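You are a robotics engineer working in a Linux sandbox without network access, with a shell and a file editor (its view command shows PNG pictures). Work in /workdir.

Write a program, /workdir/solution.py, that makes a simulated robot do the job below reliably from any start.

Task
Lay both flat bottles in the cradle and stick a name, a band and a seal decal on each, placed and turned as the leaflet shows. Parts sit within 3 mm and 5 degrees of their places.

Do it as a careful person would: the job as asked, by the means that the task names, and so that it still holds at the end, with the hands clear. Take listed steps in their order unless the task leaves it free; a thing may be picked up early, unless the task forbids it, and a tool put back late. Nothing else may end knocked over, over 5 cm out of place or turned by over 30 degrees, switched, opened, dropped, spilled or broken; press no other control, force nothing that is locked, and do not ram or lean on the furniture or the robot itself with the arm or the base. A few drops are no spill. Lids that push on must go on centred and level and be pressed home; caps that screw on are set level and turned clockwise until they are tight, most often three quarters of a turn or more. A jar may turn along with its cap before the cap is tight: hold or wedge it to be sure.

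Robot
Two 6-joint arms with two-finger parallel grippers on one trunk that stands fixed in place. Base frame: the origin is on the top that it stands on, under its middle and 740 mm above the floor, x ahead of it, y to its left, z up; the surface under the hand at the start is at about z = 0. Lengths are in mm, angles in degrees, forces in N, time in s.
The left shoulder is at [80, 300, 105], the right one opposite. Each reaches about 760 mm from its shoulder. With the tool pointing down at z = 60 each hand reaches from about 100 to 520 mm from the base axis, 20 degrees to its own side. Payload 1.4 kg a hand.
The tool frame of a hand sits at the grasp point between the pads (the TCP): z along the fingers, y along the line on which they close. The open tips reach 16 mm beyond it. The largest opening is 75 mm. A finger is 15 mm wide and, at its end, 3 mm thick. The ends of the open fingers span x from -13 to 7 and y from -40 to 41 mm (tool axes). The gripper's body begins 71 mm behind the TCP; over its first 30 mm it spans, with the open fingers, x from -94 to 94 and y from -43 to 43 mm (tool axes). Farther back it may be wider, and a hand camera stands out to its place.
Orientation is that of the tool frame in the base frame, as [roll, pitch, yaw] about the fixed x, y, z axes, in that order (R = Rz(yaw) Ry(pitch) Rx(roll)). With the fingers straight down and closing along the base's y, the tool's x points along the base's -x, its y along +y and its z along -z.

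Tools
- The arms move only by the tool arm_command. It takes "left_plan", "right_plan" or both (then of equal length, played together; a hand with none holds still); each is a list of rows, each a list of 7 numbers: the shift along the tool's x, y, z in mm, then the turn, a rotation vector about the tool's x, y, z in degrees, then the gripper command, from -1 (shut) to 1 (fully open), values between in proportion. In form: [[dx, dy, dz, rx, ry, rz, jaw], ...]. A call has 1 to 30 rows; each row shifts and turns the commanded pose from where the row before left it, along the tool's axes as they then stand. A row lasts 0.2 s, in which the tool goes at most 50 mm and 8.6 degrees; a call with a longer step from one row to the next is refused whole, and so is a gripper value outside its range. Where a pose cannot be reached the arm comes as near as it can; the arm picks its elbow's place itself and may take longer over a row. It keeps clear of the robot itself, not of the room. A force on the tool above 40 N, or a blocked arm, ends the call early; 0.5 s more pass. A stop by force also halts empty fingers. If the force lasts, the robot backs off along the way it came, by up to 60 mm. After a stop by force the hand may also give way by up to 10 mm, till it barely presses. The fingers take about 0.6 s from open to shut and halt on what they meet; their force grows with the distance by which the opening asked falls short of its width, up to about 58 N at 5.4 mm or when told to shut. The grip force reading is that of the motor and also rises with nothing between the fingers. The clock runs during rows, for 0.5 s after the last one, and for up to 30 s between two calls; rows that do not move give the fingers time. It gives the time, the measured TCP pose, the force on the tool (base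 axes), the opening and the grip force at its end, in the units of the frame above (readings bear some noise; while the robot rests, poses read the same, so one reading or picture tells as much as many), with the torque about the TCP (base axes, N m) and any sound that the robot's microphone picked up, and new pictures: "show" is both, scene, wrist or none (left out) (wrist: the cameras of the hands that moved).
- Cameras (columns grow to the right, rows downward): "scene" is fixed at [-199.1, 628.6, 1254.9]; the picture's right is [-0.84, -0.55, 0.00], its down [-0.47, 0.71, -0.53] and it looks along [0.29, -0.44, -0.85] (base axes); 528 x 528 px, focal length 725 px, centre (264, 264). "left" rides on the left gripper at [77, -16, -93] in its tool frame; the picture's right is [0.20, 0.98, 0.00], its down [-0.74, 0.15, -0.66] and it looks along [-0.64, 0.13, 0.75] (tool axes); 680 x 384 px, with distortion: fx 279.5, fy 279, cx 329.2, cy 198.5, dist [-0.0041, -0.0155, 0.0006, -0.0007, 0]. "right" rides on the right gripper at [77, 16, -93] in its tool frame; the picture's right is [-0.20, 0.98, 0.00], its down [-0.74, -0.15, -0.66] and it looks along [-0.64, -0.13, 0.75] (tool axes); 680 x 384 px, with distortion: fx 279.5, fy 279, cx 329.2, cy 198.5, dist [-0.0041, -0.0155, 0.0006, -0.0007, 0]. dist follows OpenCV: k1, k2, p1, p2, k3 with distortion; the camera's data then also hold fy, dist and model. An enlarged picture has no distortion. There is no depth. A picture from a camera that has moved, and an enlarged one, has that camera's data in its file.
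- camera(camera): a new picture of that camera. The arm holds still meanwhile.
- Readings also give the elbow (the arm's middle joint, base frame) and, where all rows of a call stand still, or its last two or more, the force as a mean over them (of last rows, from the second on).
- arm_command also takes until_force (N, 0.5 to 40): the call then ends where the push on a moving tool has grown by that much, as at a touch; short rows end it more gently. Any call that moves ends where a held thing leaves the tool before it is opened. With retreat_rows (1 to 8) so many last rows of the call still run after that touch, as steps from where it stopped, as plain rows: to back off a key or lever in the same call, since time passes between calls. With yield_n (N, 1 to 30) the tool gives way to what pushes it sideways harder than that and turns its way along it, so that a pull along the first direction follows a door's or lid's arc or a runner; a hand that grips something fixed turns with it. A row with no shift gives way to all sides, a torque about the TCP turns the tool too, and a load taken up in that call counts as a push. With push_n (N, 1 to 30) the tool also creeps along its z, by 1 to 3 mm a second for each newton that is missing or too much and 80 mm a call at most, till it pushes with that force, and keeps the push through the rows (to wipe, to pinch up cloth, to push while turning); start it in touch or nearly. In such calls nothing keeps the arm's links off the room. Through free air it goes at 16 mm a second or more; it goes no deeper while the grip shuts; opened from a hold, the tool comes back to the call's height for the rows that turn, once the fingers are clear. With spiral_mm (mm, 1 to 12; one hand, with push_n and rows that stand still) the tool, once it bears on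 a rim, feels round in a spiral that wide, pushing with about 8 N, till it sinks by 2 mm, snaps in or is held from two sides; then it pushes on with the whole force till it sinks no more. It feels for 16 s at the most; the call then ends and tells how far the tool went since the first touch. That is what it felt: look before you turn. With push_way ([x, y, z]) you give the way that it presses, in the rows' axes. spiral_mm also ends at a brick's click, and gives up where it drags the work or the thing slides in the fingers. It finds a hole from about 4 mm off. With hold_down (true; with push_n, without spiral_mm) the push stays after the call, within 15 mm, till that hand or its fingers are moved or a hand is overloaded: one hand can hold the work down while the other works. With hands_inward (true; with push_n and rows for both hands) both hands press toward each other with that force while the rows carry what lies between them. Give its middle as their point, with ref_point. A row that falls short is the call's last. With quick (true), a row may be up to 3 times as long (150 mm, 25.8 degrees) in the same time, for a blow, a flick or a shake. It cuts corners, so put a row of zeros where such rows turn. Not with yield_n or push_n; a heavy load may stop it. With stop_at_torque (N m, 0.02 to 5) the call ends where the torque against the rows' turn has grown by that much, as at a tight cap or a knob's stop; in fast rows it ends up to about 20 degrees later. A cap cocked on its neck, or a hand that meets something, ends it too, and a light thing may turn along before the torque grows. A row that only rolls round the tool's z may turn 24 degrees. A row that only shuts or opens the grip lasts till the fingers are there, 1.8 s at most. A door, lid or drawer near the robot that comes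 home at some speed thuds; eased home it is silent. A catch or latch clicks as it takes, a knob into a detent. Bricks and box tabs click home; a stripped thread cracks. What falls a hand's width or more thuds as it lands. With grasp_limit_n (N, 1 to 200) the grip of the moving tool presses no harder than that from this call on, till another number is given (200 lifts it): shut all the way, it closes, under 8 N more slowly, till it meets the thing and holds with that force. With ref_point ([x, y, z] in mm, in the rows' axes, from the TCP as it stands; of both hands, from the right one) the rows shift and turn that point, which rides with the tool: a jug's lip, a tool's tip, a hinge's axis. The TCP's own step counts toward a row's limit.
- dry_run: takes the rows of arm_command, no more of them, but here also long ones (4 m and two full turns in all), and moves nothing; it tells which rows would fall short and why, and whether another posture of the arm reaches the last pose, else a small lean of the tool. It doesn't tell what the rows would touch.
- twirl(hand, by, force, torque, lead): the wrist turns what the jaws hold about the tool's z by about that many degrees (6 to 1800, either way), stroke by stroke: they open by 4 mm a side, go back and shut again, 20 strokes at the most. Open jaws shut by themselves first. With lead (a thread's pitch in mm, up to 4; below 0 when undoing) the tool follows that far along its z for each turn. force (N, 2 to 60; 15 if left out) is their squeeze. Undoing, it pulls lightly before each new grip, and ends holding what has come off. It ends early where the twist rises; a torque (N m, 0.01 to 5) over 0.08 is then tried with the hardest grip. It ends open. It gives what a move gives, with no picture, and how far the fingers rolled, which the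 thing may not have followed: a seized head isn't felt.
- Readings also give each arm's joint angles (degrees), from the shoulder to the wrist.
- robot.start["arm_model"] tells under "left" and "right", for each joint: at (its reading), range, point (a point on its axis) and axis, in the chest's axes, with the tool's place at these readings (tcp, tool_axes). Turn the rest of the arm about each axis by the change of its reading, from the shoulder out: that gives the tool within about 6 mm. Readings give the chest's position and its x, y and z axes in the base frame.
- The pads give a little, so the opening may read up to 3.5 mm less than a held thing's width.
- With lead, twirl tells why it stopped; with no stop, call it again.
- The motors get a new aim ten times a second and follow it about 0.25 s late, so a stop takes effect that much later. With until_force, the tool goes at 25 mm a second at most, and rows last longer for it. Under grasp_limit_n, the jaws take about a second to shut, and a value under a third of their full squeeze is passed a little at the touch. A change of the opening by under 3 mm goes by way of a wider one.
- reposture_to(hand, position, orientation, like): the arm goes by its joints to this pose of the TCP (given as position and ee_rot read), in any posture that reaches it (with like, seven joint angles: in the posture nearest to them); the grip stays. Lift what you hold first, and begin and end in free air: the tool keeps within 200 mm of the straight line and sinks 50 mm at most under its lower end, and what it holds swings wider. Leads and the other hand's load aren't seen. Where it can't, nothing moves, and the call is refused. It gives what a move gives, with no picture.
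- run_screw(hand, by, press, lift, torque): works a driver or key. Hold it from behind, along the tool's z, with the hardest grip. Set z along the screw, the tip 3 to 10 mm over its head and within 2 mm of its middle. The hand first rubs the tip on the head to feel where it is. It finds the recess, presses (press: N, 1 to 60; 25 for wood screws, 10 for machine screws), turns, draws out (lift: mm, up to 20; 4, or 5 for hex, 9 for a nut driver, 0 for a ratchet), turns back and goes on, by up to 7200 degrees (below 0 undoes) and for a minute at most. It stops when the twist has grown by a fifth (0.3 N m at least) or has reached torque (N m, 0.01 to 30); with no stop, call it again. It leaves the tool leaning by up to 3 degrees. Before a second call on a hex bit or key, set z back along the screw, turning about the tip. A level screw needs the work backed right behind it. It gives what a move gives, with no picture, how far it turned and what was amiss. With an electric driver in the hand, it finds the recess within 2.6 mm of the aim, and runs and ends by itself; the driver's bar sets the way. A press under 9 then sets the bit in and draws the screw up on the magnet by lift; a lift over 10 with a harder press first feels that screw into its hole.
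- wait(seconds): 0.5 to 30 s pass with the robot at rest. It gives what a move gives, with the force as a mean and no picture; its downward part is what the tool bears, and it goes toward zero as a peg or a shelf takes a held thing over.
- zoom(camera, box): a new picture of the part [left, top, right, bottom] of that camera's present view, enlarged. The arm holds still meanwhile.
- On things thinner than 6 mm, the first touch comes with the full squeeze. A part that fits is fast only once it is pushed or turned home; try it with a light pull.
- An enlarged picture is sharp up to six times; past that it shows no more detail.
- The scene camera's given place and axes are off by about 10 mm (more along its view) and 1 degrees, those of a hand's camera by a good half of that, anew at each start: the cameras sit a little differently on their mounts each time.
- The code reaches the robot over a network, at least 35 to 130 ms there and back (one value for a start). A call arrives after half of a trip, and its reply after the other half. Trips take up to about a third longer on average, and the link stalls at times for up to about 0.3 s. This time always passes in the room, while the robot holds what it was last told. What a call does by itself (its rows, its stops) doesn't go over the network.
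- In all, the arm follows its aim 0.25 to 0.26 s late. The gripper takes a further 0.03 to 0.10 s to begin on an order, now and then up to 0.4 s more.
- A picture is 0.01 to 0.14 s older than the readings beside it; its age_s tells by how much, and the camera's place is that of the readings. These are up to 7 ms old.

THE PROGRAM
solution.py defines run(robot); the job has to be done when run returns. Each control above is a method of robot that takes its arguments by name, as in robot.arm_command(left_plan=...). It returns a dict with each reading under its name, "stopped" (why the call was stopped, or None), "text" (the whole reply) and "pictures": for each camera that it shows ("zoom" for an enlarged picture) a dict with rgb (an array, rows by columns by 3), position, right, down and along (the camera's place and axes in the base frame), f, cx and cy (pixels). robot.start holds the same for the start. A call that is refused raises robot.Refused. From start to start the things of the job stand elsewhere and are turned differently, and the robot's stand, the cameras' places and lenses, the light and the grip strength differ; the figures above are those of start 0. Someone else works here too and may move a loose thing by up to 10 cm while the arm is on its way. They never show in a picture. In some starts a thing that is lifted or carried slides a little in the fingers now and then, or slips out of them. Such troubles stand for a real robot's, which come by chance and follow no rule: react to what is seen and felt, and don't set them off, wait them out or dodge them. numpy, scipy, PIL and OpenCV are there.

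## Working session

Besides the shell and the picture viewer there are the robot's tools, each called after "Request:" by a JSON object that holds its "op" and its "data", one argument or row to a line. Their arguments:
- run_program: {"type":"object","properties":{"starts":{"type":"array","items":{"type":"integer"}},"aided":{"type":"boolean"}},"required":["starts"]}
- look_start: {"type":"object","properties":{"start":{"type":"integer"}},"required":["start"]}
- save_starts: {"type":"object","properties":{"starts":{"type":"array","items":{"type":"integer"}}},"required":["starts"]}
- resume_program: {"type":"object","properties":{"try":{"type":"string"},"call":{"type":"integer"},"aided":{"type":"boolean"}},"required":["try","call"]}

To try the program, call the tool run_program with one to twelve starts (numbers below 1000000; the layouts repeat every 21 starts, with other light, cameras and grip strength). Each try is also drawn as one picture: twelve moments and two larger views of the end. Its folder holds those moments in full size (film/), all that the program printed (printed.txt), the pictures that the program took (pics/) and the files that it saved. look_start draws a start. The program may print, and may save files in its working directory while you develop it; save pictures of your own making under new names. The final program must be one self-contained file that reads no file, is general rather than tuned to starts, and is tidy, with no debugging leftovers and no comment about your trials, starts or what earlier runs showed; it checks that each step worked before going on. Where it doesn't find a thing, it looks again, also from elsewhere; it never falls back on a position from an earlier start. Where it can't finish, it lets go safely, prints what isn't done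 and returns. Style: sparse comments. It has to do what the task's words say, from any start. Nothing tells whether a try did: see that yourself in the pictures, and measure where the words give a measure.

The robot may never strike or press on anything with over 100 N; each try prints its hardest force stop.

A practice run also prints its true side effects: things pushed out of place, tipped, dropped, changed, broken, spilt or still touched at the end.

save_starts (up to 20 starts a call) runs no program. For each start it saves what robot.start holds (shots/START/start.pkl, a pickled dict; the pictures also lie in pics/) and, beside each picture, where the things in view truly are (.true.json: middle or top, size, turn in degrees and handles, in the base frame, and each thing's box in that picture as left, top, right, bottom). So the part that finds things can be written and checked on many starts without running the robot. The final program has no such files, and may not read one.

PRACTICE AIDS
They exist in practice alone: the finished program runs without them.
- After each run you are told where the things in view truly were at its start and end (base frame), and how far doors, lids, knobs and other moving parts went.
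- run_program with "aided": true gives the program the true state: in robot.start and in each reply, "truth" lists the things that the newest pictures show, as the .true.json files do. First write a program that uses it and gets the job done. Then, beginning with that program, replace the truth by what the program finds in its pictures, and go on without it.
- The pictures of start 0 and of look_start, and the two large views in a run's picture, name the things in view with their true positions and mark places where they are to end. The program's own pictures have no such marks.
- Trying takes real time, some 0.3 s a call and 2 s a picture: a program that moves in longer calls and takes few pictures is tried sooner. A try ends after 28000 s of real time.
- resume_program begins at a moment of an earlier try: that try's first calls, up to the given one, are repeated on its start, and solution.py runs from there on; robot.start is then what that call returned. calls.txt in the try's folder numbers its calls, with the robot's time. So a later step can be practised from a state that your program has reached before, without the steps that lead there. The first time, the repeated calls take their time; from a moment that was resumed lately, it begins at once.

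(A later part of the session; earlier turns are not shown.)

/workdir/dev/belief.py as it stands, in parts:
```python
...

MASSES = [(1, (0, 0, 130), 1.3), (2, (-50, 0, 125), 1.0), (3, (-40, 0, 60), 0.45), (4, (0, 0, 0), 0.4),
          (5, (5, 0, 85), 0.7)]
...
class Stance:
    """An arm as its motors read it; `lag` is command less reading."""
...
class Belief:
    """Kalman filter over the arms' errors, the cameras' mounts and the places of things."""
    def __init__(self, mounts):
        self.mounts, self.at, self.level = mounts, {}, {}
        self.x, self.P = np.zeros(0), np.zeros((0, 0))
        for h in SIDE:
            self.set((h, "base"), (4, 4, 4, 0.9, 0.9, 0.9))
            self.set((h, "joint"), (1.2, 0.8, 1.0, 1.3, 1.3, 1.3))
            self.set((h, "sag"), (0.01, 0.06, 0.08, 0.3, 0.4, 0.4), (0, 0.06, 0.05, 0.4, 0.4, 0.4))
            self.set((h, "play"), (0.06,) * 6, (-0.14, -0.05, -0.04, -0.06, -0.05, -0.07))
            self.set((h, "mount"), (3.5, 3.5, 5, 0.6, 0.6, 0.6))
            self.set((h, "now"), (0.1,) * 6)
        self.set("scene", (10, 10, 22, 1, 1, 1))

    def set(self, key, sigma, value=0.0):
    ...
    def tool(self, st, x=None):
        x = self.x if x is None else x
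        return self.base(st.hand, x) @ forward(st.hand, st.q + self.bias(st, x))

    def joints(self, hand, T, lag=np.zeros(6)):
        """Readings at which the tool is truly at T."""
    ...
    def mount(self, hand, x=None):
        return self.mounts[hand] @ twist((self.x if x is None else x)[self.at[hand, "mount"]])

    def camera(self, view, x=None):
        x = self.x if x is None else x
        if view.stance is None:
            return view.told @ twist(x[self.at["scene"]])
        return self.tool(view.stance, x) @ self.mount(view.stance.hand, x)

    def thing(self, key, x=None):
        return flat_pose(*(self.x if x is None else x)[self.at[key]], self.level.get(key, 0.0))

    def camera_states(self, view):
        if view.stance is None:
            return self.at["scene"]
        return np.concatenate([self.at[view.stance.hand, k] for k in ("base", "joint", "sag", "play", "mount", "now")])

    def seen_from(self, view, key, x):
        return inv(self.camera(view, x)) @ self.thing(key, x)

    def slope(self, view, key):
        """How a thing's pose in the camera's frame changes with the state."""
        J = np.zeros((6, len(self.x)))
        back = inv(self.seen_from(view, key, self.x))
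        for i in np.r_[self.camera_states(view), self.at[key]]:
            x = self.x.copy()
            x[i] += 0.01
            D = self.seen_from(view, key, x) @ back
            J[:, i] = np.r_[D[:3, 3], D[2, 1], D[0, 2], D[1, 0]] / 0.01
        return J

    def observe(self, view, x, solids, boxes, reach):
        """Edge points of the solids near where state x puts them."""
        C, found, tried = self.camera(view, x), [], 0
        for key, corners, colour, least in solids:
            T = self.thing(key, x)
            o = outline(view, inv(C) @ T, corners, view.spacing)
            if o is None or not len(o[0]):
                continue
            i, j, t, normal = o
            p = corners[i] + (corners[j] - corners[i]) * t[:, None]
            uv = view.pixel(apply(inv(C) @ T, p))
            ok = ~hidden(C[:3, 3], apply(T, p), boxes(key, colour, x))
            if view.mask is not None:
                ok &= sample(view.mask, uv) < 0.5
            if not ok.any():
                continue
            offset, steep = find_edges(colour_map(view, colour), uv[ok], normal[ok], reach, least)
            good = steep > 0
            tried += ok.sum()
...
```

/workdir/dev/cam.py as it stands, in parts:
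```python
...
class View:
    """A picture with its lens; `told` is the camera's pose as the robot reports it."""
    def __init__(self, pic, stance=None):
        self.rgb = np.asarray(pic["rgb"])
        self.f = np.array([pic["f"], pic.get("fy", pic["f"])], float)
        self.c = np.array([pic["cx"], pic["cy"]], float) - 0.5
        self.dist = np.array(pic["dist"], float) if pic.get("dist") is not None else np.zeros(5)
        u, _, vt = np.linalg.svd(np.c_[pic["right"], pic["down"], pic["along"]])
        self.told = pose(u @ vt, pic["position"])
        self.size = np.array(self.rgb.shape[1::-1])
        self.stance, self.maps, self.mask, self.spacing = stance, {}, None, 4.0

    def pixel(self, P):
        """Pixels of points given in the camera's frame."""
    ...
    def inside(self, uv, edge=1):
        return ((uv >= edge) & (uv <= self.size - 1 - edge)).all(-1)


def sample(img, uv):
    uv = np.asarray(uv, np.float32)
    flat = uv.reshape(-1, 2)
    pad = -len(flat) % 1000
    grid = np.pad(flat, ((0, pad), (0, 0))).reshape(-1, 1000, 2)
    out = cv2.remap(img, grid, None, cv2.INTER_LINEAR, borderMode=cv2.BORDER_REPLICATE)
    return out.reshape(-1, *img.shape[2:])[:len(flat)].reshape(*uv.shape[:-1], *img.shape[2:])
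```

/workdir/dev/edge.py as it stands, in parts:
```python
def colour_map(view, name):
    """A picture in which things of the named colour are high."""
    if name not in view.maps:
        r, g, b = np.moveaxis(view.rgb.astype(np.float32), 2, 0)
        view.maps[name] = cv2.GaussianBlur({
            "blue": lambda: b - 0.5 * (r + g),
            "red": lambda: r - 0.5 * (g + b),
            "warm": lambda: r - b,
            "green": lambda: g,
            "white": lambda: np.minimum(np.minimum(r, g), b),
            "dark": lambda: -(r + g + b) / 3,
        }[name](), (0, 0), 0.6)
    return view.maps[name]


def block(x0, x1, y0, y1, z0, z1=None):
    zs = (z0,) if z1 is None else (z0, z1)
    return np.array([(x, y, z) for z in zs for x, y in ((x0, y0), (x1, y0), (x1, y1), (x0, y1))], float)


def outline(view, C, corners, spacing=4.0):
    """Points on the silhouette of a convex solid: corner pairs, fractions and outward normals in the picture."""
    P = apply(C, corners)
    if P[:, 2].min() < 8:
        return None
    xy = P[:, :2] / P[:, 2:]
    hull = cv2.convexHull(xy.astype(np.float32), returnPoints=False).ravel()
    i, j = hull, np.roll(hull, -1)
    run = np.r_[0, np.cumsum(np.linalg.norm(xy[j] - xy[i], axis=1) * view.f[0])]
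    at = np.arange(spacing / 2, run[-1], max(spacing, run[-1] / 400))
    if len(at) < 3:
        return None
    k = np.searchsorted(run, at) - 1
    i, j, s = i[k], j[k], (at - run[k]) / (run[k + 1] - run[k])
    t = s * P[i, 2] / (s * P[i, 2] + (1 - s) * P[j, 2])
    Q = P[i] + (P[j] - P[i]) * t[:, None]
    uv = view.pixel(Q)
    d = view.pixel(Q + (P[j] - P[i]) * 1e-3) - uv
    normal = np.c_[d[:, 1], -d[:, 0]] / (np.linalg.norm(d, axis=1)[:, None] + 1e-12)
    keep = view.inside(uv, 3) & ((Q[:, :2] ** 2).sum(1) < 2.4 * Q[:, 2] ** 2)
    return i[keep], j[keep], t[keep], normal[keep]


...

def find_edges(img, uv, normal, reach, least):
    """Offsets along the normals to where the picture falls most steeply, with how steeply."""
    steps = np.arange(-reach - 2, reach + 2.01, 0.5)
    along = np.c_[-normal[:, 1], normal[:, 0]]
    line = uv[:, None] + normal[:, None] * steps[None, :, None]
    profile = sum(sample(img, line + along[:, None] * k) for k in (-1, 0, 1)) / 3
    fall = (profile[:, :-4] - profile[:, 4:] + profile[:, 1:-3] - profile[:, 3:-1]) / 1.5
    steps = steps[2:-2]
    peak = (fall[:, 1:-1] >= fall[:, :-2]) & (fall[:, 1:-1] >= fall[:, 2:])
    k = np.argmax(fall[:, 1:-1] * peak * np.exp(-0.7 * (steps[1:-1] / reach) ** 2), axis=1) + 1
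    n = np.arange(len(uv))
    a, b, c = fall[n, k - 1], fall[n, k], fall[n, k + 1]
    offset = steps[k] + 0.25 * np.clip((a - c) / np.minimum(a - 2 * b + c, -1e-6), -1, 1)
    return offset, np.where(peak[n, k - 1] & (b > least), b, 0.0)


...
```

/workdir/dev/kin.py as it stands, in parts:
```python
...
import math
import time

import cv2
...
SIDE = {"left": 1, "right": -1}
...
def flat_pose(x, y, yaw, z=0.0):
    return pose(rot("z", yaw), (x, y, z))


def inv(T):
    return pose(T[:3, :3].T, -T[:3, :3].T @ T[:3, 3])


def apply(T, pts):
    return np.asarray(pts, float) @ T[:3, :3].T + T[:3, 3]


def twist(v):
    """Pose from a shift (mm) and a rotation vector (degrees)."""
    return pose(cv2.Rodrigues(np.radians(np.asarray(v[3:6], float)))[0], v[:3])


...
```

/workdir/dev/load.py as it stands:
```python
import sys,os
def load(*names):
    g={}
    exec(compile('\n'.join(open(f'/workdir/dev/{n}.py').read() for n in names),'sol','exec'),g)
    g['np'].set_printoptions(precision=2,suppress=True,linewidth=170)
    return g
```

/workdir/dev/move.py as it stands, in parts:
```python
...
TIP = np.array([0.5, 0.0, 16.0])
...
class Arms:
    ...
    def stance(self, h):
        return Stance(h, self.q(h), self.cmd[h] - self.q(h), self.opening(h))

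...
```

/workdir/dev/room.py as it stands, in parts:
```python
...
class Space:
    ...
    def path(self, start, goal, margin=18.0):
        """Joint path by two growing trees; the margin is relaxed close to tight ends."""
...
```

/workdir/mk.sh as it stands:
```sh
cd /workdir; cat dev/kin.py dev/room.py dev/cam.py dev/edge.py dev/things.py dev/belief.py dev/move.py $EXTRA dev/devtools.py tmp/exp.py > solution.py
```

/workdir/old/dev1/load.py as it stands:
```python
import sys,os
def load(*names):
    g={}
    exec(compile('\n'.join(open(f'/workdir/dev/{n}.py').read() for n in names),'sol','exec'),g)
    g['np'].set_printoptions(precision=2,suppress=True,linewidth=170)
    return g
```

View /workdir/tmp/a.png

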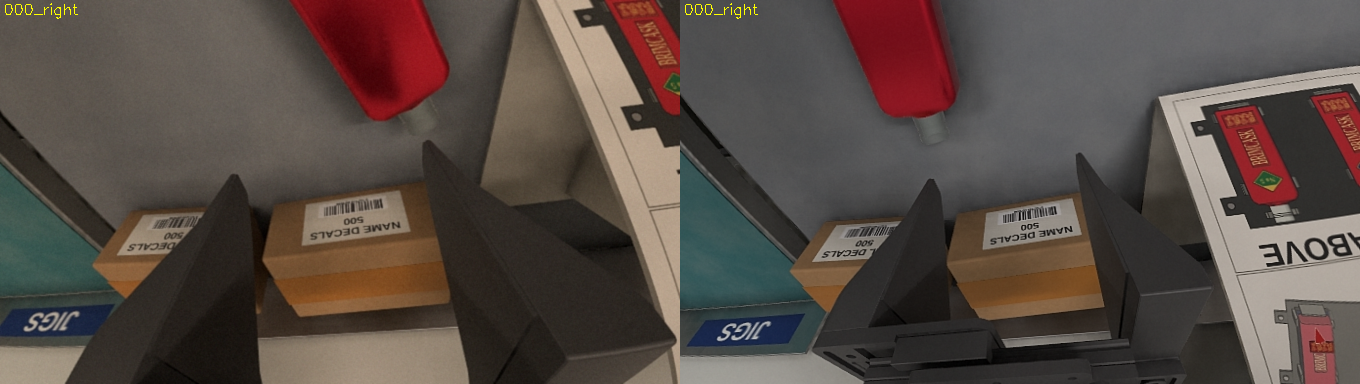

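```bash
cd /workdir && python3 - <<'E'
s=open('dev/belief.py').read()
a=s.index('    def thing(self')
s=s[:a]+'''    def thing(self, key, x=None):
        """A lying thing's pose in the room; a held one's pose in the tool's frame."""
        v = (self.x if x is None else x)[self.at[key]]
        return self.rest[key] @ twist(v) if key[0] == "held" else flat_pose(*v, self.rest.get(key, 0.0))

    def seen_from(self, view, key, x=None):
        x = self.x if x is None else x
        if key[0] in ("fingers", "held"):
            T = inv(self.mount(key[1], x))
            return T @ self.thing(key, x) if key[0] == "held" else T
        return inv(self.camera(view, x)) @ self.thing(key, x)

    def slope(self, view, key):
        """How a thing's pose in the camera's frame changes with the state."""
        parts = [key] if key in self.at else []
        parts += [(view.stance.hand, k) for k in ("mount", "base", "joint", "sag", "play", "now")]
        J, back = np.zeros((6, len(self.x))), inv(self.seen_from(view, key))
        for i in np.concatenate([self.at[k] for k in parts]):
            x = self.x.copy()
            x[i] += 0.01
            D = self.seen_from(view, key, x) @ back
            J[:, i] = np.r_[D[:3, 3], D[2, 1], D[0, 2], D[1, 0]] / 0.01
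        return J

    def contours(self, view, solids, x):
        """For each solid, the points of its outline that should be in sight."""
        out = []
        for solid in solids:
            T = self.seen_from(view, solid.key, x)
            p, normal = outline(view, T, solid.corners)
            ok = p[:, 2] > solid.cut
            if solid.key[0] != "fingers" and len(p):
                ok &= ~view.hides(solid, apply(T, p))
            if ok.any():
                out.append((solid, p[ok], normal[ok], view.pixel(apply(T, p[ok]))))
        return out

    def gradient(self, view, key, p, normal, x, slopes):
        Q = apply(self.seen_from(view, key, x), p)
        g = np.c_[normal, -(normal * Q[:, :2]).sum(1) / Q[:, 2]] * view.f[0] / Q[:, 2:]
        return view.pixel(Q), np.c_[g, np.cross(Q, g)] @ slopes[key]

    def search(self, view, solids, slopes):
        """Tries out the few ways in which the picture is most uncertain; gives the best state and its roughness."""
        parts = self.contours(view, solids, self.x)
        if not parts:
            return self.x, 0.0
        J = np.concatenate([np.stack([self.gradient(view, s.key, p, n * 0 + e, self.x, slopes)[1] for e in np.eye(2)], 1)
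                            for s, p, n, _ in parts])
        root = np.linalg.cholesky(self.P)
        U, S, Vt = np.linalg.svd(J.reshape(-1, len(self.x)) @ root, full_matrices=False)
        spread = S / math.sqrt(len(J))
        n = min(int((spread > 2).sum()), 4)
        if not n:
            return self.x, 3 * spread[0]
        step = max(2.5, (np.prod(6.6 * spread[:n]) / 30000) ** (1 / n))
        z = np.stack(np.meshgrid(*[np.arange(-int(3.3 * s / step), int(3.3 * s / step) + 1) * step / s
                                   for s in spread[:n]]), -1).reshape(-1, n)
        z = z[(z ** 2).sum(1) < 11].astype(np.float32)
        modes, score, k = (U[:, :n] * S[:n]).reshape(-1, 2, n).astype(np.float32), -0.4 * (z ** 2).sum(1), 0
        every = len(J) // 160 + 1
        for solid, p, normal, uv in parts:
            at = uv[::every].astype(np.float32) + np.einsum("nij,hj->hni", modes[k:k + len(p):every], z)
            fall = -(sample(colour_slope(view, solid.colour, 0.6 * step), at) * normal[::every]).sum(2)
            score += np.clip(fall / (2 * solid.least), -0.3, 1).sum(1)
            k += len(p)
        return self.x + root @ Vt[:n].T @ z[np.argmax(score)], 1.5 * step + 3 * spread[n]

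    def fit(self, view, solids):
        """State and covariance that agree with the picture, and for each thing how many of its edge points did."""
        slopes = {k: self.slope(view, k) for k in {s.key for s in solids}}
        x, reach = self.search(view, solids, slopes)
        x, reach, info = x.copy(), min(max(reach, 4.0), 14.0), np.linalg.inv(self.P)
        while True:
            found, hits = [], {}
            for solid, p, normal, uv in self.contours(view, solids, x):
                offset, steep = find_edges(colour_map(view, solid.colour), uv, normal, reach, solid.least)
                good = steep > 0
                found.append((solid.key, p[good], normal[good], (uv + normal * offset[:, None])[good], len(p)))
            for scale in (reach / 2.5, reach / 4, reach / 5):
                H, pull, hits = info.copy(), info @ (x - self.x), {}
                for key, p, normal, edge, tried in found:
                    uv, J = self.gradient(view, key, p, normal, x, slopes)
                    r = ((uv - edge) * normal).sum(1)
                    w = 1 / (1 + (r / scale) ** 2) ** 1.5 / (2.5 * scale) ** 2
                    H += J.T @ (J * w[:, None])
                    pull += J.T @ (w * r)
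                    hits[key] = hits.get(key, 0) + np.array([(np.abs(r) < 1.1).sum(), tried])
                x -= np.linalg.solve(H, pull)
            if reach <= 2.5:
                P = np.linalg.inv(H)
                return Fit(x, (P + P.T) / 2, hits, float((x - self.x) @ info @ (x - self.x)))
            reach = max(2.5, reach * 0.6)
'''
s=s.replace('self.mounts, self.at, self.level = mounts, {}, {}','self.mounts, self.at, self.rest = mounts, {}, {}')
s=s.replace('(3.5, 3.5, 5, 0.6, 0.6, 0.6)','(4.5, 4.5, 12, 0.6, 0.6, 0.6)').replace('''        self.set("scene", (10, 10, 22, 1, 1, 1))\n''','')
s=s.replace('''        x = self.x if x is None else x
        if view.stance is None:
            return view.told @ twist(x[self.at["scene"]])
        return self.tool''','''        return self.tool''')
s=s.replace('''MASSES =''','''Fit = namedtuple("Fit", "x P hits surprise")
MASSES =''')
open('dev/belief.py','w').write(s)
s=open('dev/kin.py').read().replace('import time\n','from collections import namedtuple\n'); open('dev/kin.py','w').write(s)
s=open('dev/edge.py').read()
a=s.index('def outline'); b=s.index('def find_edges')
s=s[:a]+'''def outline(view, T, corners, spacing=4.0):
    """Points on the silhouette of a convex solid, with their outward normals in the picture."""
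    P, none = apply(T, corners), (np.zeros((0, 3)), np.zeros((0, 2)))
    if P[:, 2].min() < 8:
        return none
    xy = P[:, :2] / P[:, 2:]
    i = cv2.convexHull(xy.astype(np.float32), returnPoints=False).ravel()
    j = np.roll(i, -1)
    run = np.r_[0, np.cumsum(np.linalg.norm(xy[j] - xy[i], axis=1) * view.f[0])]
    at = np.arange(spacing / 2, run[-1], max(spacing, run[-1] / 400))
    if len(at) < 3:
        return none
    k = np.searchsorted(run, at) - 1
    i, j, s = i[k], j[k], (at - run[k]) / (run[k + 1] - run[k])
    t = (s * P[i, 2] / (s * P[i, 2] + (1 - s) * P[j, 2]))[:, None]
    Q = P[i] + (P[j] - P[i]) * t
    uv = view.pixel(Q)
    d = view.pixel(Q + (P[j] - P[i]) * 1e-3) - uv
    normal = np.c_[d[:, 1], -d[:, 0]] / (np.linalg.norm(d, axis=1)[:, None] + 1e-12)
    keep = view.inside(uv, 3) & ((Q[:, :2] ** 2).sum(1) < 2.4 * Q[:, 2] ** 2)
    return (corners[i] + (corners[j] - corners[i]) * t)[keep], normal[keep]


def behind_boxes(Q, boxes):
    """Which points lie behind one of the boxes; all in the camera's frame."""
    out = np.zeros(len(Q), bool)
    for T, half in boxes:
        a, d = -T[:3, 3] @ T[:3, :3], Q @ T[:3, :3]
        d = np.where(np.abs(d) < 1e-9, 1e-9, d)
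        t0, t1 = (-half - a) / d, (half - a) / d
        enter, leave = np.minimum(t0, t1).max(1), np.maximum(t0, t1).min(1)
        out |= (enter < leave) & (leave > 0) & (enter < 1 - 1.5 / np.linalg.norm(d, axis=1))
    return out


def behind_balls(Q, balls):
    t = np.clip(Q @ balls[:, :3].T / (Q ** 2).sum(1)[:, None], 0, 1)
    return (np.linalg.norm(Q[:, None] * t[..., None] - balls[:, :3], axis=2) < balls[:, 3]).any(1)


'''+s[b:]
s=s.replace('''def block(''','''def colour_slope(view, name, blur):
    """Gradient of a colour map, scaled so that a step edge gives its height."""
    if (name, blur) not in view.maps:
        smooth = cv2.GaussianBlur(colour_map(view, name), (0, 0), blur)
        view.maps[name, blur] = np.dstack(np.gradient(smooth)[::-1]) * np.float32(2.5 * blur + 1)
    return view.maps[name, blur]


def block(''')
s=s.replace('''"red": lambda: r - 0.5 * (g + b),''','''"red": lambda: 150 * (r - 0.5 * (g + b)) / (r + 60),''')
open('dev/edge.py','w').write(s)
s=open('dev/cam.py').read()
s=s.replace('''        self.stance, self.maps, self.mask, self.spacing = stance, {}, None, 4.0
''','''        self.stance, self.maps = stance, {}
        self.mask, self.boxes, self.balls = np.zeros(self.rgb.shape[:2], np.float32), [], np.zeros((0, 4))

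    def hides(self, solid, Q):
        """Which points of a solid are covered by fingers, arms or other things."""
        boxes = [b for key, b in self.boxes if key not in (solid.key, (solid.key, solid.colour))]
        return (sample(self.mask, self.pixel(Q)) > 0.5) | behind_boxes(Q, boxes) | behind_balls(Q, self.balls)
''')
s=s.replace("    pad = -len(flat) % 1000\n","    pad = 1000 - len(flat) % 1000\n")
open('dev/cam.py','w').write(s)
E
cat > dev/things.py <<'E'


# ---------------------------------------------------------------- the things of the job (mm, in their own frames)

Solid = namedtuple("Solid", "key corners colour least cut", defaults=[-1e9])
Decal = namedtuple("Decal", "length width on_feeder along turn")

CRADLE = ("cradle",)
BED_Y, BED_Z, LINER_Z, FEEDER_EDGE = 68.0, 24.0, 75.0, -40.7
DECALS = {"name": Decal(60.0, 22.0, (-32.5, 3.0), -21.0, 0.0), "band": Decal(44.0, 22.0, (-38.5, 44.0), -67.0, -90.0),
          "seal": Decal(38.0, 32.0, (-38.5, -42.0), 30.0, -90.0)}
FINGER = np.array([(7, 0, 16), (7, 3, 16), (-6, 3, 16), (-6, 0, 16), (7, 0, -6), (7, 8, -6), (-16, 6, -6), (-16, 0, -6)], float)


def decal_shape(kind):
    a, b = DECALS[kind].length / 2, DECALS[kind].width / 2
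    return np.array([(a, 0, 0), (0, b, 0), (-a, 0, 0), (0, -b, 0)]) if kind == "seal" else block(-a, a, -b, b, 0)


def finger_solids(hand):
    """Both fingertips wide open, and both shut."""
    tips = [(FINGER + (0, 37.5, 0)) * (1, s, 1) for s in (1, -1)] + [np.r_[FINGER, FINGER * (1, -1, 1)]]
    return [Solid(("fingers", hand), corners, "change", 10, -3.0) for corners in tips]


def cradle_solids():
    beds = [Solid(CRADLE, block(-82.4, 51.6, s * BED_Y - 29.2, s * BED_Y + 29.2, 18, BED_Z), "blue", 10) for s in (1, -1)]
    return beds + [Solid(CRADLE, block(-96, 92.2, -112.1, 112.1, 0, 4), "dark", 12)]


def feeder_solids(side, kinds):
    key = ("feeder", side)
    return [Solid(key, block(FEEDER_EDGE, 38.6, -64, 64, LINER_Z), "white", 25)] + [
        Solid(key, decal_shape(k) + (*DECALS[k].on_feeder, LINER_Z + 0.3), "warm", 20) for k in kinds]
E
cat > tmp/f1.py <<'E'
import sys; sys.path.insert(0,'dev')
from load import load; G=load('kin','room','cam','edge','things','belief','move','devtools'); globals().update(G)
import pickle,glob,time
items=[]
for f in sorted(glob.glob('runs/02[89]_start*/data.pkl')):
    D=pickle.load(open(f,'rb'))
    for h in SIDE:
        F=[d for d in D['data'] if d[0]=='finger' and d[1]==h]
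        v=View(F[0][5],Stance(h,F[0][2],F[0][3]))
        v.maps['change']=cv2.GaussianBlur(np.abs(v.rgb.astype(np.float32)-F[2][5]['rgb']).mean(2),(0,0),0.6)
        items.append((f,h,v,D['mounts']))
def run_all(show=False):
    out=[]; tiles=[]
    for f,h,v,M in items:
        B=Belief(M); t=time.time(); F=B.fit(v,finger_solids(h)); B.x=F.x
        out.append(B)
        if show:
            print(f[5:16],h,F.x[B.at[h,'mount']],F.hits[('fingers',h)],round(F.surprise,1),round(time.time()-t,2))
            im=cv2.cvtColor(np.clip(v.maps['change']*2.5,0,255).astype(np.uint8),cv2.COLOR_GRAY2BGR)
            for s,p,n,uv in B.contours(v,finger_solids(h),B.x):
                for u in uv: cv2.circle(im,tuple((u*16).round().astype(int)),12,(0,0,255),-1,cv2.LINE_AA,4)
            tiles.append(im[60:330])
    if show: cv2.imwrite('tmp/a.png',np.vstack([np.hstack(tiles[i:i+2]) for i in range(0,8,2)]))
    return out
if __name__=='__main__': run_all(True)
E
python3 tmp/f1.py
```

```text
028_start7/ left [ 1.79  0.85  1.65 -0.21  0.03  0.27] [ 47 142] 0.5 0.2
028_start7/ right [ 0.65 -4.3   3.73  0.01 -0.13 -0.27] [ 45 147] 1.3 0.16
028_start8/ left [ 5.89 -1.05 -7.13 -0.14  0.27  0.13] [ 47 135] 2.4 0.15
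028_start8/ right [-0.56 -1.33 18.56 -0.23 -0.05 -0.17] [ 60 166] 2.7 0.15
029_start21 left [ 5.74 -2.29 -6.73  0.12  0.29 -0.16] [ 28 135] 2.5 0.15
029_start21 right [ 1.51 -8.17 -2.07  0.25 -0.31  0.11] [ 40 142] 3.9 0.14
029_start22 left [ 4.18 -1.61  3.67  0.06 -0.06 -0.46] [ 32 146] 1.7 0.15
029_start22 right [-1.82 -7.45  5.34  0.06 -0.1  -0.26] [ 48 151] 3.3 0.14
029_start24 left [ 2.89  0.36 -6.03 -0.16  0.08  0.15] [ 48 134] 0.8 0.13
029_start24 right [ 0.66 -2.47  3.42 -0.05 -0.01 -0.34] [ 43 145] 0.7 0.11
029_start26 left [ 3.68  0.39  8.37 -0.14 -0.07  0.08] [ 38 151] 1.2 0.18
029_start26 right [-0.61  0.25 11.08 -0.33 -0.06 -0.39] [ 57 154] 1.6 0.18
029_start30 left [ 1.55 -3.06 -7.78 -0.06  0.07 -0.  ] [ 59 133] 1.0 0.19
029_start30 right [-1.76 -5.84 -3.63  0.02 -0.12 -0.42] [ 54 139] 2.5 0.17
029_start32 left [ 3.47 -3.52 13.34 -0.1   0.09  0.05] [ 42 157] 2.5 0.16
029_start32 right [ -1.51  -5.45 -16.39   0.11  -0.15  -0.14] [ 41 127] 3.6 0.19
029_start33 left [ 2.   -2.84  6.36 -0.1   0.11 -0.14] [ 63 150] 1.0 0.18
029_start33 right [-4.27 -5.18  5.62 -0.05 -0.18 -0.17] [ 51 149] 2.6 0.16
029_start37 left [  6.39 -10.26  -9.96   0.3    0.32   0.33] [ 47 134] 8.7 0.13
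029_start37 right [  0.11  -5.14 -10.04   0.03   0.02  -0.14] [ 55 131] 2.1 0.15
029_start39 left [-5.72 -1.42  5.77 -0.14 -0.15  0.29] [ 63 150] 2.3 0.13
029_start39 right [ 1.77 -2.42 -7.49 -0.06  0.02 -0.27] [ 53 133] 1.0 0.22
029_start40 left [ 2.33 -3.43 -5.48 -0.07  0.17  0.15] [ 59 137] 1.2 0.21
029_start40 right [ 0.56 -6.31 12.27 -0.02  0.09  0.28] [ 61 160] 3.3 0.17
```

View /workdir/tmp/a.png

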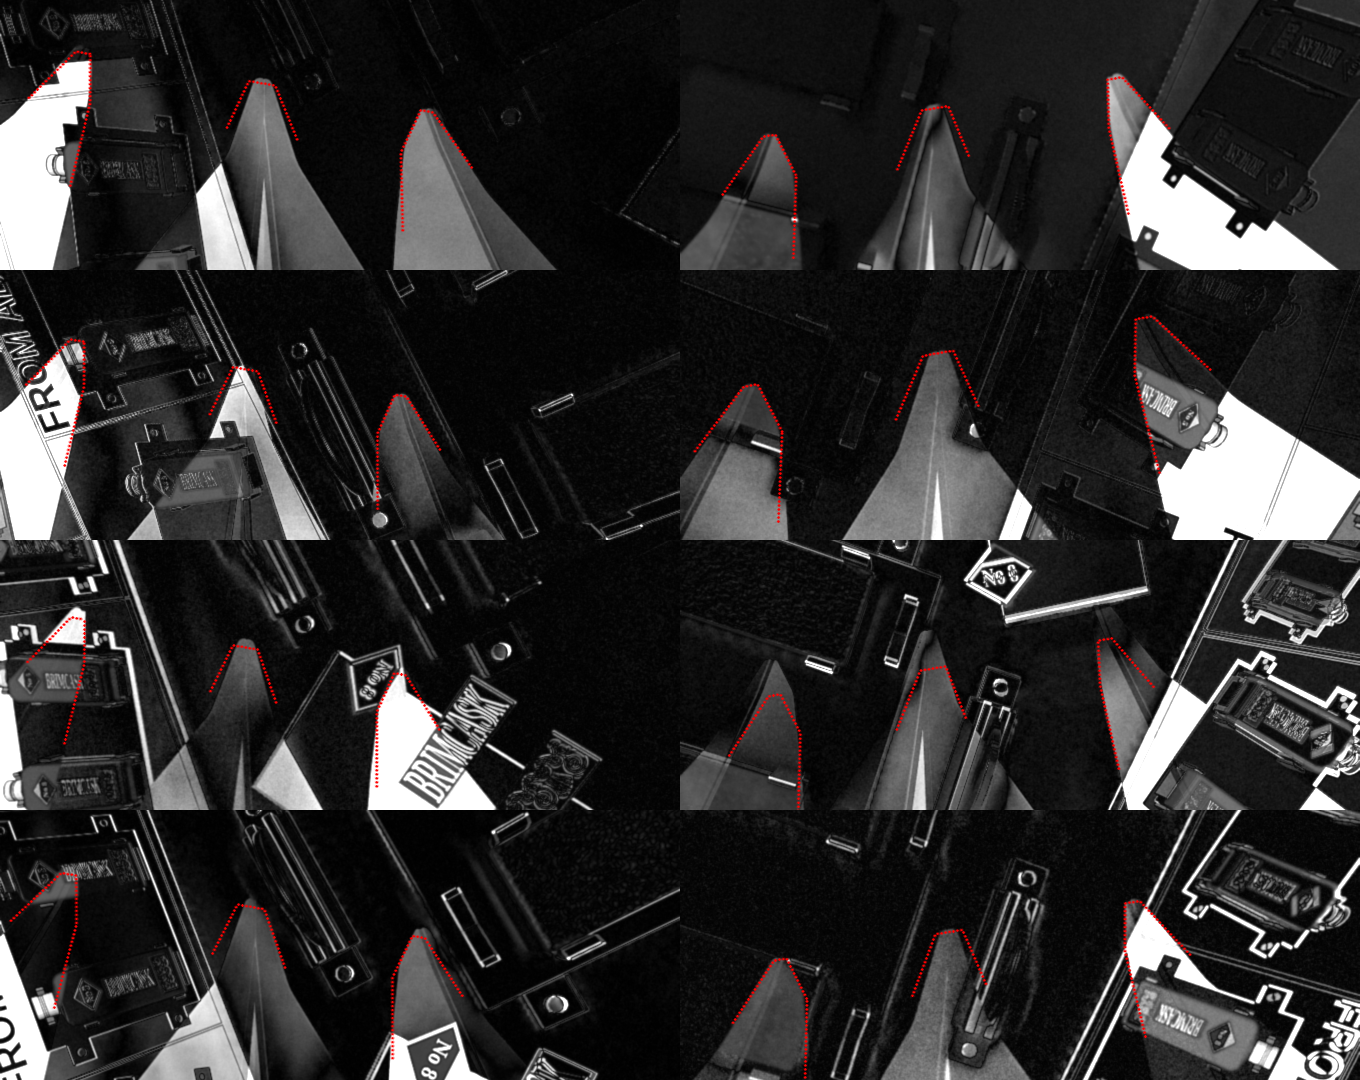

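```bash
cd /workdir && cat > tmp/f1.py <<'E'
import sys; sys.path.insert(0,'dev')
from load import load; G=load('kin','room','cam','edge','things','belief','move','devtools'); globals().update(G)
import pickle,glob,time
def shape(p):
    t0,t1,xf,s0,s1,xs,e,y2=p
    return np.array([(7,0,16),(7,t0,16),(xf,t1,16),(xf,0,16),(7+e,0,-6),(7+e,s0,-6),(xs,s1,-6),(xs,y2,-6)],float)
p0=np.array([2.2,2.2,-6,6.5,5,-15,0,0])
def sol(h,gap,F,col='dark',least=10):
    tips=[np.r_[F,F*(1,-1,1)]] if gap<1 else [(F+(0,gap/2,0))*(1,s,1) for s in (1,-1)]
    return [Solid(('fingers',h),c,col,least,-3.) for c in tips]
items=[]
for f in sorted(glob.glob('runs/02[89]_start*/data.pkl')):
    D=pickle.load(open(f,'rb'))
    for h in SIDE:
        S=[d for d in D['data'] if d[0]=='survey' and d[1]==h]
        v=View(S[0][5],Stance(h,S[0][2],S[0][3]))
        g=np.sort([d[5]['rgb'].mean(2) for d in S],0)[-2].astype(np.float32)
        v.maps['dark']=-cv2.GaussianBlur(np.minimum(g,np.median(g[:190])),(0,0),0.6)
        Z=[View(d[5],Stance(h,d[2],d[3],d[4])) for d in D['data'] if d[0]=='finger' and d[1]==h]
        items.append((f,h,v,Z,D['mounts']))
def stage1(p):
    Bs=[]
    for f,h,v,Z,M in items:
        B=Belief(M); F=B.fit(v,sol(h,75,shape(p))); B.x=F.x; B.F=F; Bs.append(B)
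    return Bs
Bs=stage1(p0); p=p0.copy()
X=np.array([B.x[B.at[it[1],'mount']][:3] for B,it in zip(Bs,items)]); X1=X.copy()
def hull_res(v,B,h,m,sl,edge):
    T=inv(B.mounts[h]@twist(np.r_[m,0,0,0])); P=v.pixel(apply(T,sl.corners)).astype(np.float32)
    H=cv2.convexHull(P); return np.array([cv2.pointPolygonTest(H,(float(a),float(b)),True) for a,b in edge])
for B,it in zip(Bs,items): B.x[B.at[it[1],'mount'][3:]]=0
for reach in (8,5,3,2.5):
    obs=[]
    for n,(B,(f,h,v,Z,M)) in enumerate(zip(Bs,items)):
        B.x[B.at[h,'mount'][:3]]=X[n]
        for z in (Z[0],Z[2]):
            S=sol(h,z.stance.gap if z.stance.gap<1 else 75,shape(p))
            for s,q,nr,uv in B.contours(z,S,B.x):
                off,st=find_edges(colour_map(z,'dark'),uv,nr,reach,12); ok=st>0
                if ok.sum(): obs.append((n,z,[k for k,a in enumerate(S) if a is s][0],(uv+nr*off[:,None])[ok]))
    def res(v):
        pp,XX=v[:8],v[8:].reshape(-1,3)
        return np.concatenate([hull_res(z,Bs[n],items[n][1],XX[n],sol(items[n][1],z.stance.gap if z.stance.gap<1 else 75,shape(pp))[k],e) for n,z,k,e in obs]+[(pp-p0)*0.5])
    N=sum(len(o[3]) for o in obs); sp=np.zeros((N+8,8+X.size),bool); sp[:,:8]=True; k=0
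    for n,z,_,e in obs: sp[k:k+len(e),8+3*n:11+3*n]=True; k+=len(e)
    off=20.
    r=least_squares(lambda v:res(v-off),np.r_[p,X.ravel()]+off,jac_sparsity=sp,loss='cauchy',f_scale=reach/4,diff_step=2e-3,max_nfev=12)
    p,X=r.x[:8]-off,r.x[8:].reshape(-1,3)-off; print(reach,p,np.median(np.abs(r.fun)),N)
B2=stage1(p); tiles=[]
for n,(B,b,(f,h,v,Z,M)) in enumerate(zip(Bs,b2:=B2,items)):
    B.x[B.at[h,'mount'][:3]]=X[n]
    d=apply(inv(b.mount(h)),TIP)-apply(inv(B.mount(h)),TIP)
    print(f[5:16],h,X[n],b.F.hits['fingers',h],'plain-zoom (tool axes)',B.mount(h)[:3,:3]@d)
    if n<8:
        z=Z[0 if n%2 else 2]; im=z.rgb[...,::-1].copy()
        for s,q,nr,uv in B.contours(z,sol(h,z.stance.gap,shape(p)),B.x):
            for u in uv: cv2.circle(im,tuple((u*16).round().astype(int)),10,(0,255,255),-1,cv2.LINE_AA,4)
        tiles.append(im[80:300])
print(X.mean(0),X.std(0))
cv2.imwrite('tmp/a.png',np.vstack([np.hstack(tiles[i:i+2]) for i in range(0,8,2)]))
E
python3 tmp/f1.py
```

```text
8 [  1.84   1.95  -5.36   5.08   5.   -16.1    1.69  -1.45] 0.7770531370458474 2413
5 [  1.84   2.02  -5.15   5.04   5.27 -16.6    1.97  -1.46] 0.7340776509193789 2308
3 [  1.8    2.05  -5.05   5.07   5.59 -17.07   1.98  -1.36] 0.6439677801506256 2244
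2.5 [  1.8    1.98  -5.02   5.08   5.82 -17.39   1.95  -1.3 ] 0.5893855313249394 2224
028_start7/ left [1.92 2.2  2.66] [49 50] plain-zoom (tool axes) [ 0.35 -0.02 -0.08]
028_start7/ right [ 0.37 -3.28  4.84] [49 51] plain-zoom (tool axes) [-0.21  0.    0.08]
028_start8/ left [ 6.58  0.06 -5.92] [46 46] plain-zoom (tool axes) [-0.    0.06  0.06]
028_start8/ right [-1.01 -0.52 18.35] [53 58] plain-zoom (tool axes) [ 0.71 -0.22 -0.41]
029_start21 left [ 6.48 -0.13 -6.32] [45 47] plain-zoom (tool axes) [ 0.17  0.09 -0.82]
029_start21 right [ 1.86  0.22 -2.12] [42 48] plain-zoom (tool axes) [-0.07  0.04  0.01]
029_start22 left [ 3.2 -0.   4.7] [53 53] plain-zoom (tool axes) [ 0.27 -0.1  -0.27]
029_start22 right [-2.15 -6.73  5.91] [47 51] plain-zoom (tool axes) [ 0.53 -0.18 -0.15]
029_start24 left [ 3.04  1.33 -5.17] [43 47] plain-zoom (tool axes) [0.3  0.09 0.12]
029_start24 right [ 0.76 -1.24  4.31] [41 50] plain-zoom (tool axes) [ 0.17  0.02 -0.02]
029_start26 left [2.64 1.1  5.71] [48 52] plain-zoom (tool axes) [ 0.1  -0.07 -0.2 ]
029_start26 right [-0.92  1.39 11.56] [44 54] plain-zoom (tool axes) [ 0.48 -0.14  0.04]
029_start30 left [ 1.78 -2.13 -6.67] [45 47] plain-zoom (tool axes) [0.29 0.09 0.01]
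029_start30 right [-2.19 -5.19 -3.06] [47 49] plain-zoom (tool axes) [ 0.69 -0.15 -0.26]
029_start32 left [ 2.96 -1.4  10.74] [48 55] plain-zoom (tool axes) [ 1.09 -0.29 -1.41]
029_start32 right [ -1.81  -5.19 -14.74] [43 44] plain-zoom (tool axes) [ 0.45 -0.22 -0.1 ]
029_start33 left [ 2.37 -1.94  7.34] [51 52] plain-zoom (tool axes) [0.22 0.15 0.15]
029_start33 right [-5.88 -6.41  4.12] [40 51] plain-zoom (tool axes) [ 3.71 -0.53 -0.32]
029_start37 left [ 5.64 -2.22 -8.41] [44 46] plain-zoom (tool axes) [0.09 0.07 0.24]
029_start37 right [ 0.15 -4.39 -8.87] [45 46] plain-zoom (tool axes) [ 0.14 -0.13  0.19]
029_start39 left [-6.05 -0.24  6.83] [50 52] plain-zoom (tool axes) [-0.18 -0.07  0.2 ]
029_start39 right [ 1.5  -1.74 -7.2 ] [44 46] plain-zoom (tool axes) [ 0.29 -0.21 -0.2 ]
029_start40 left [ 2.78 -2.48 -4.23] [44 47] plain-zoom (tool axes) [0.04 0.09 0.13]
029_start40 right [ 0.43 -4.37 11.83] [50 54] plain-zoom (tool axes) [-0.08 -0.05  0.44]
[ 1.02 -1.8   1.09] [3.16 2.48 8.04]
```

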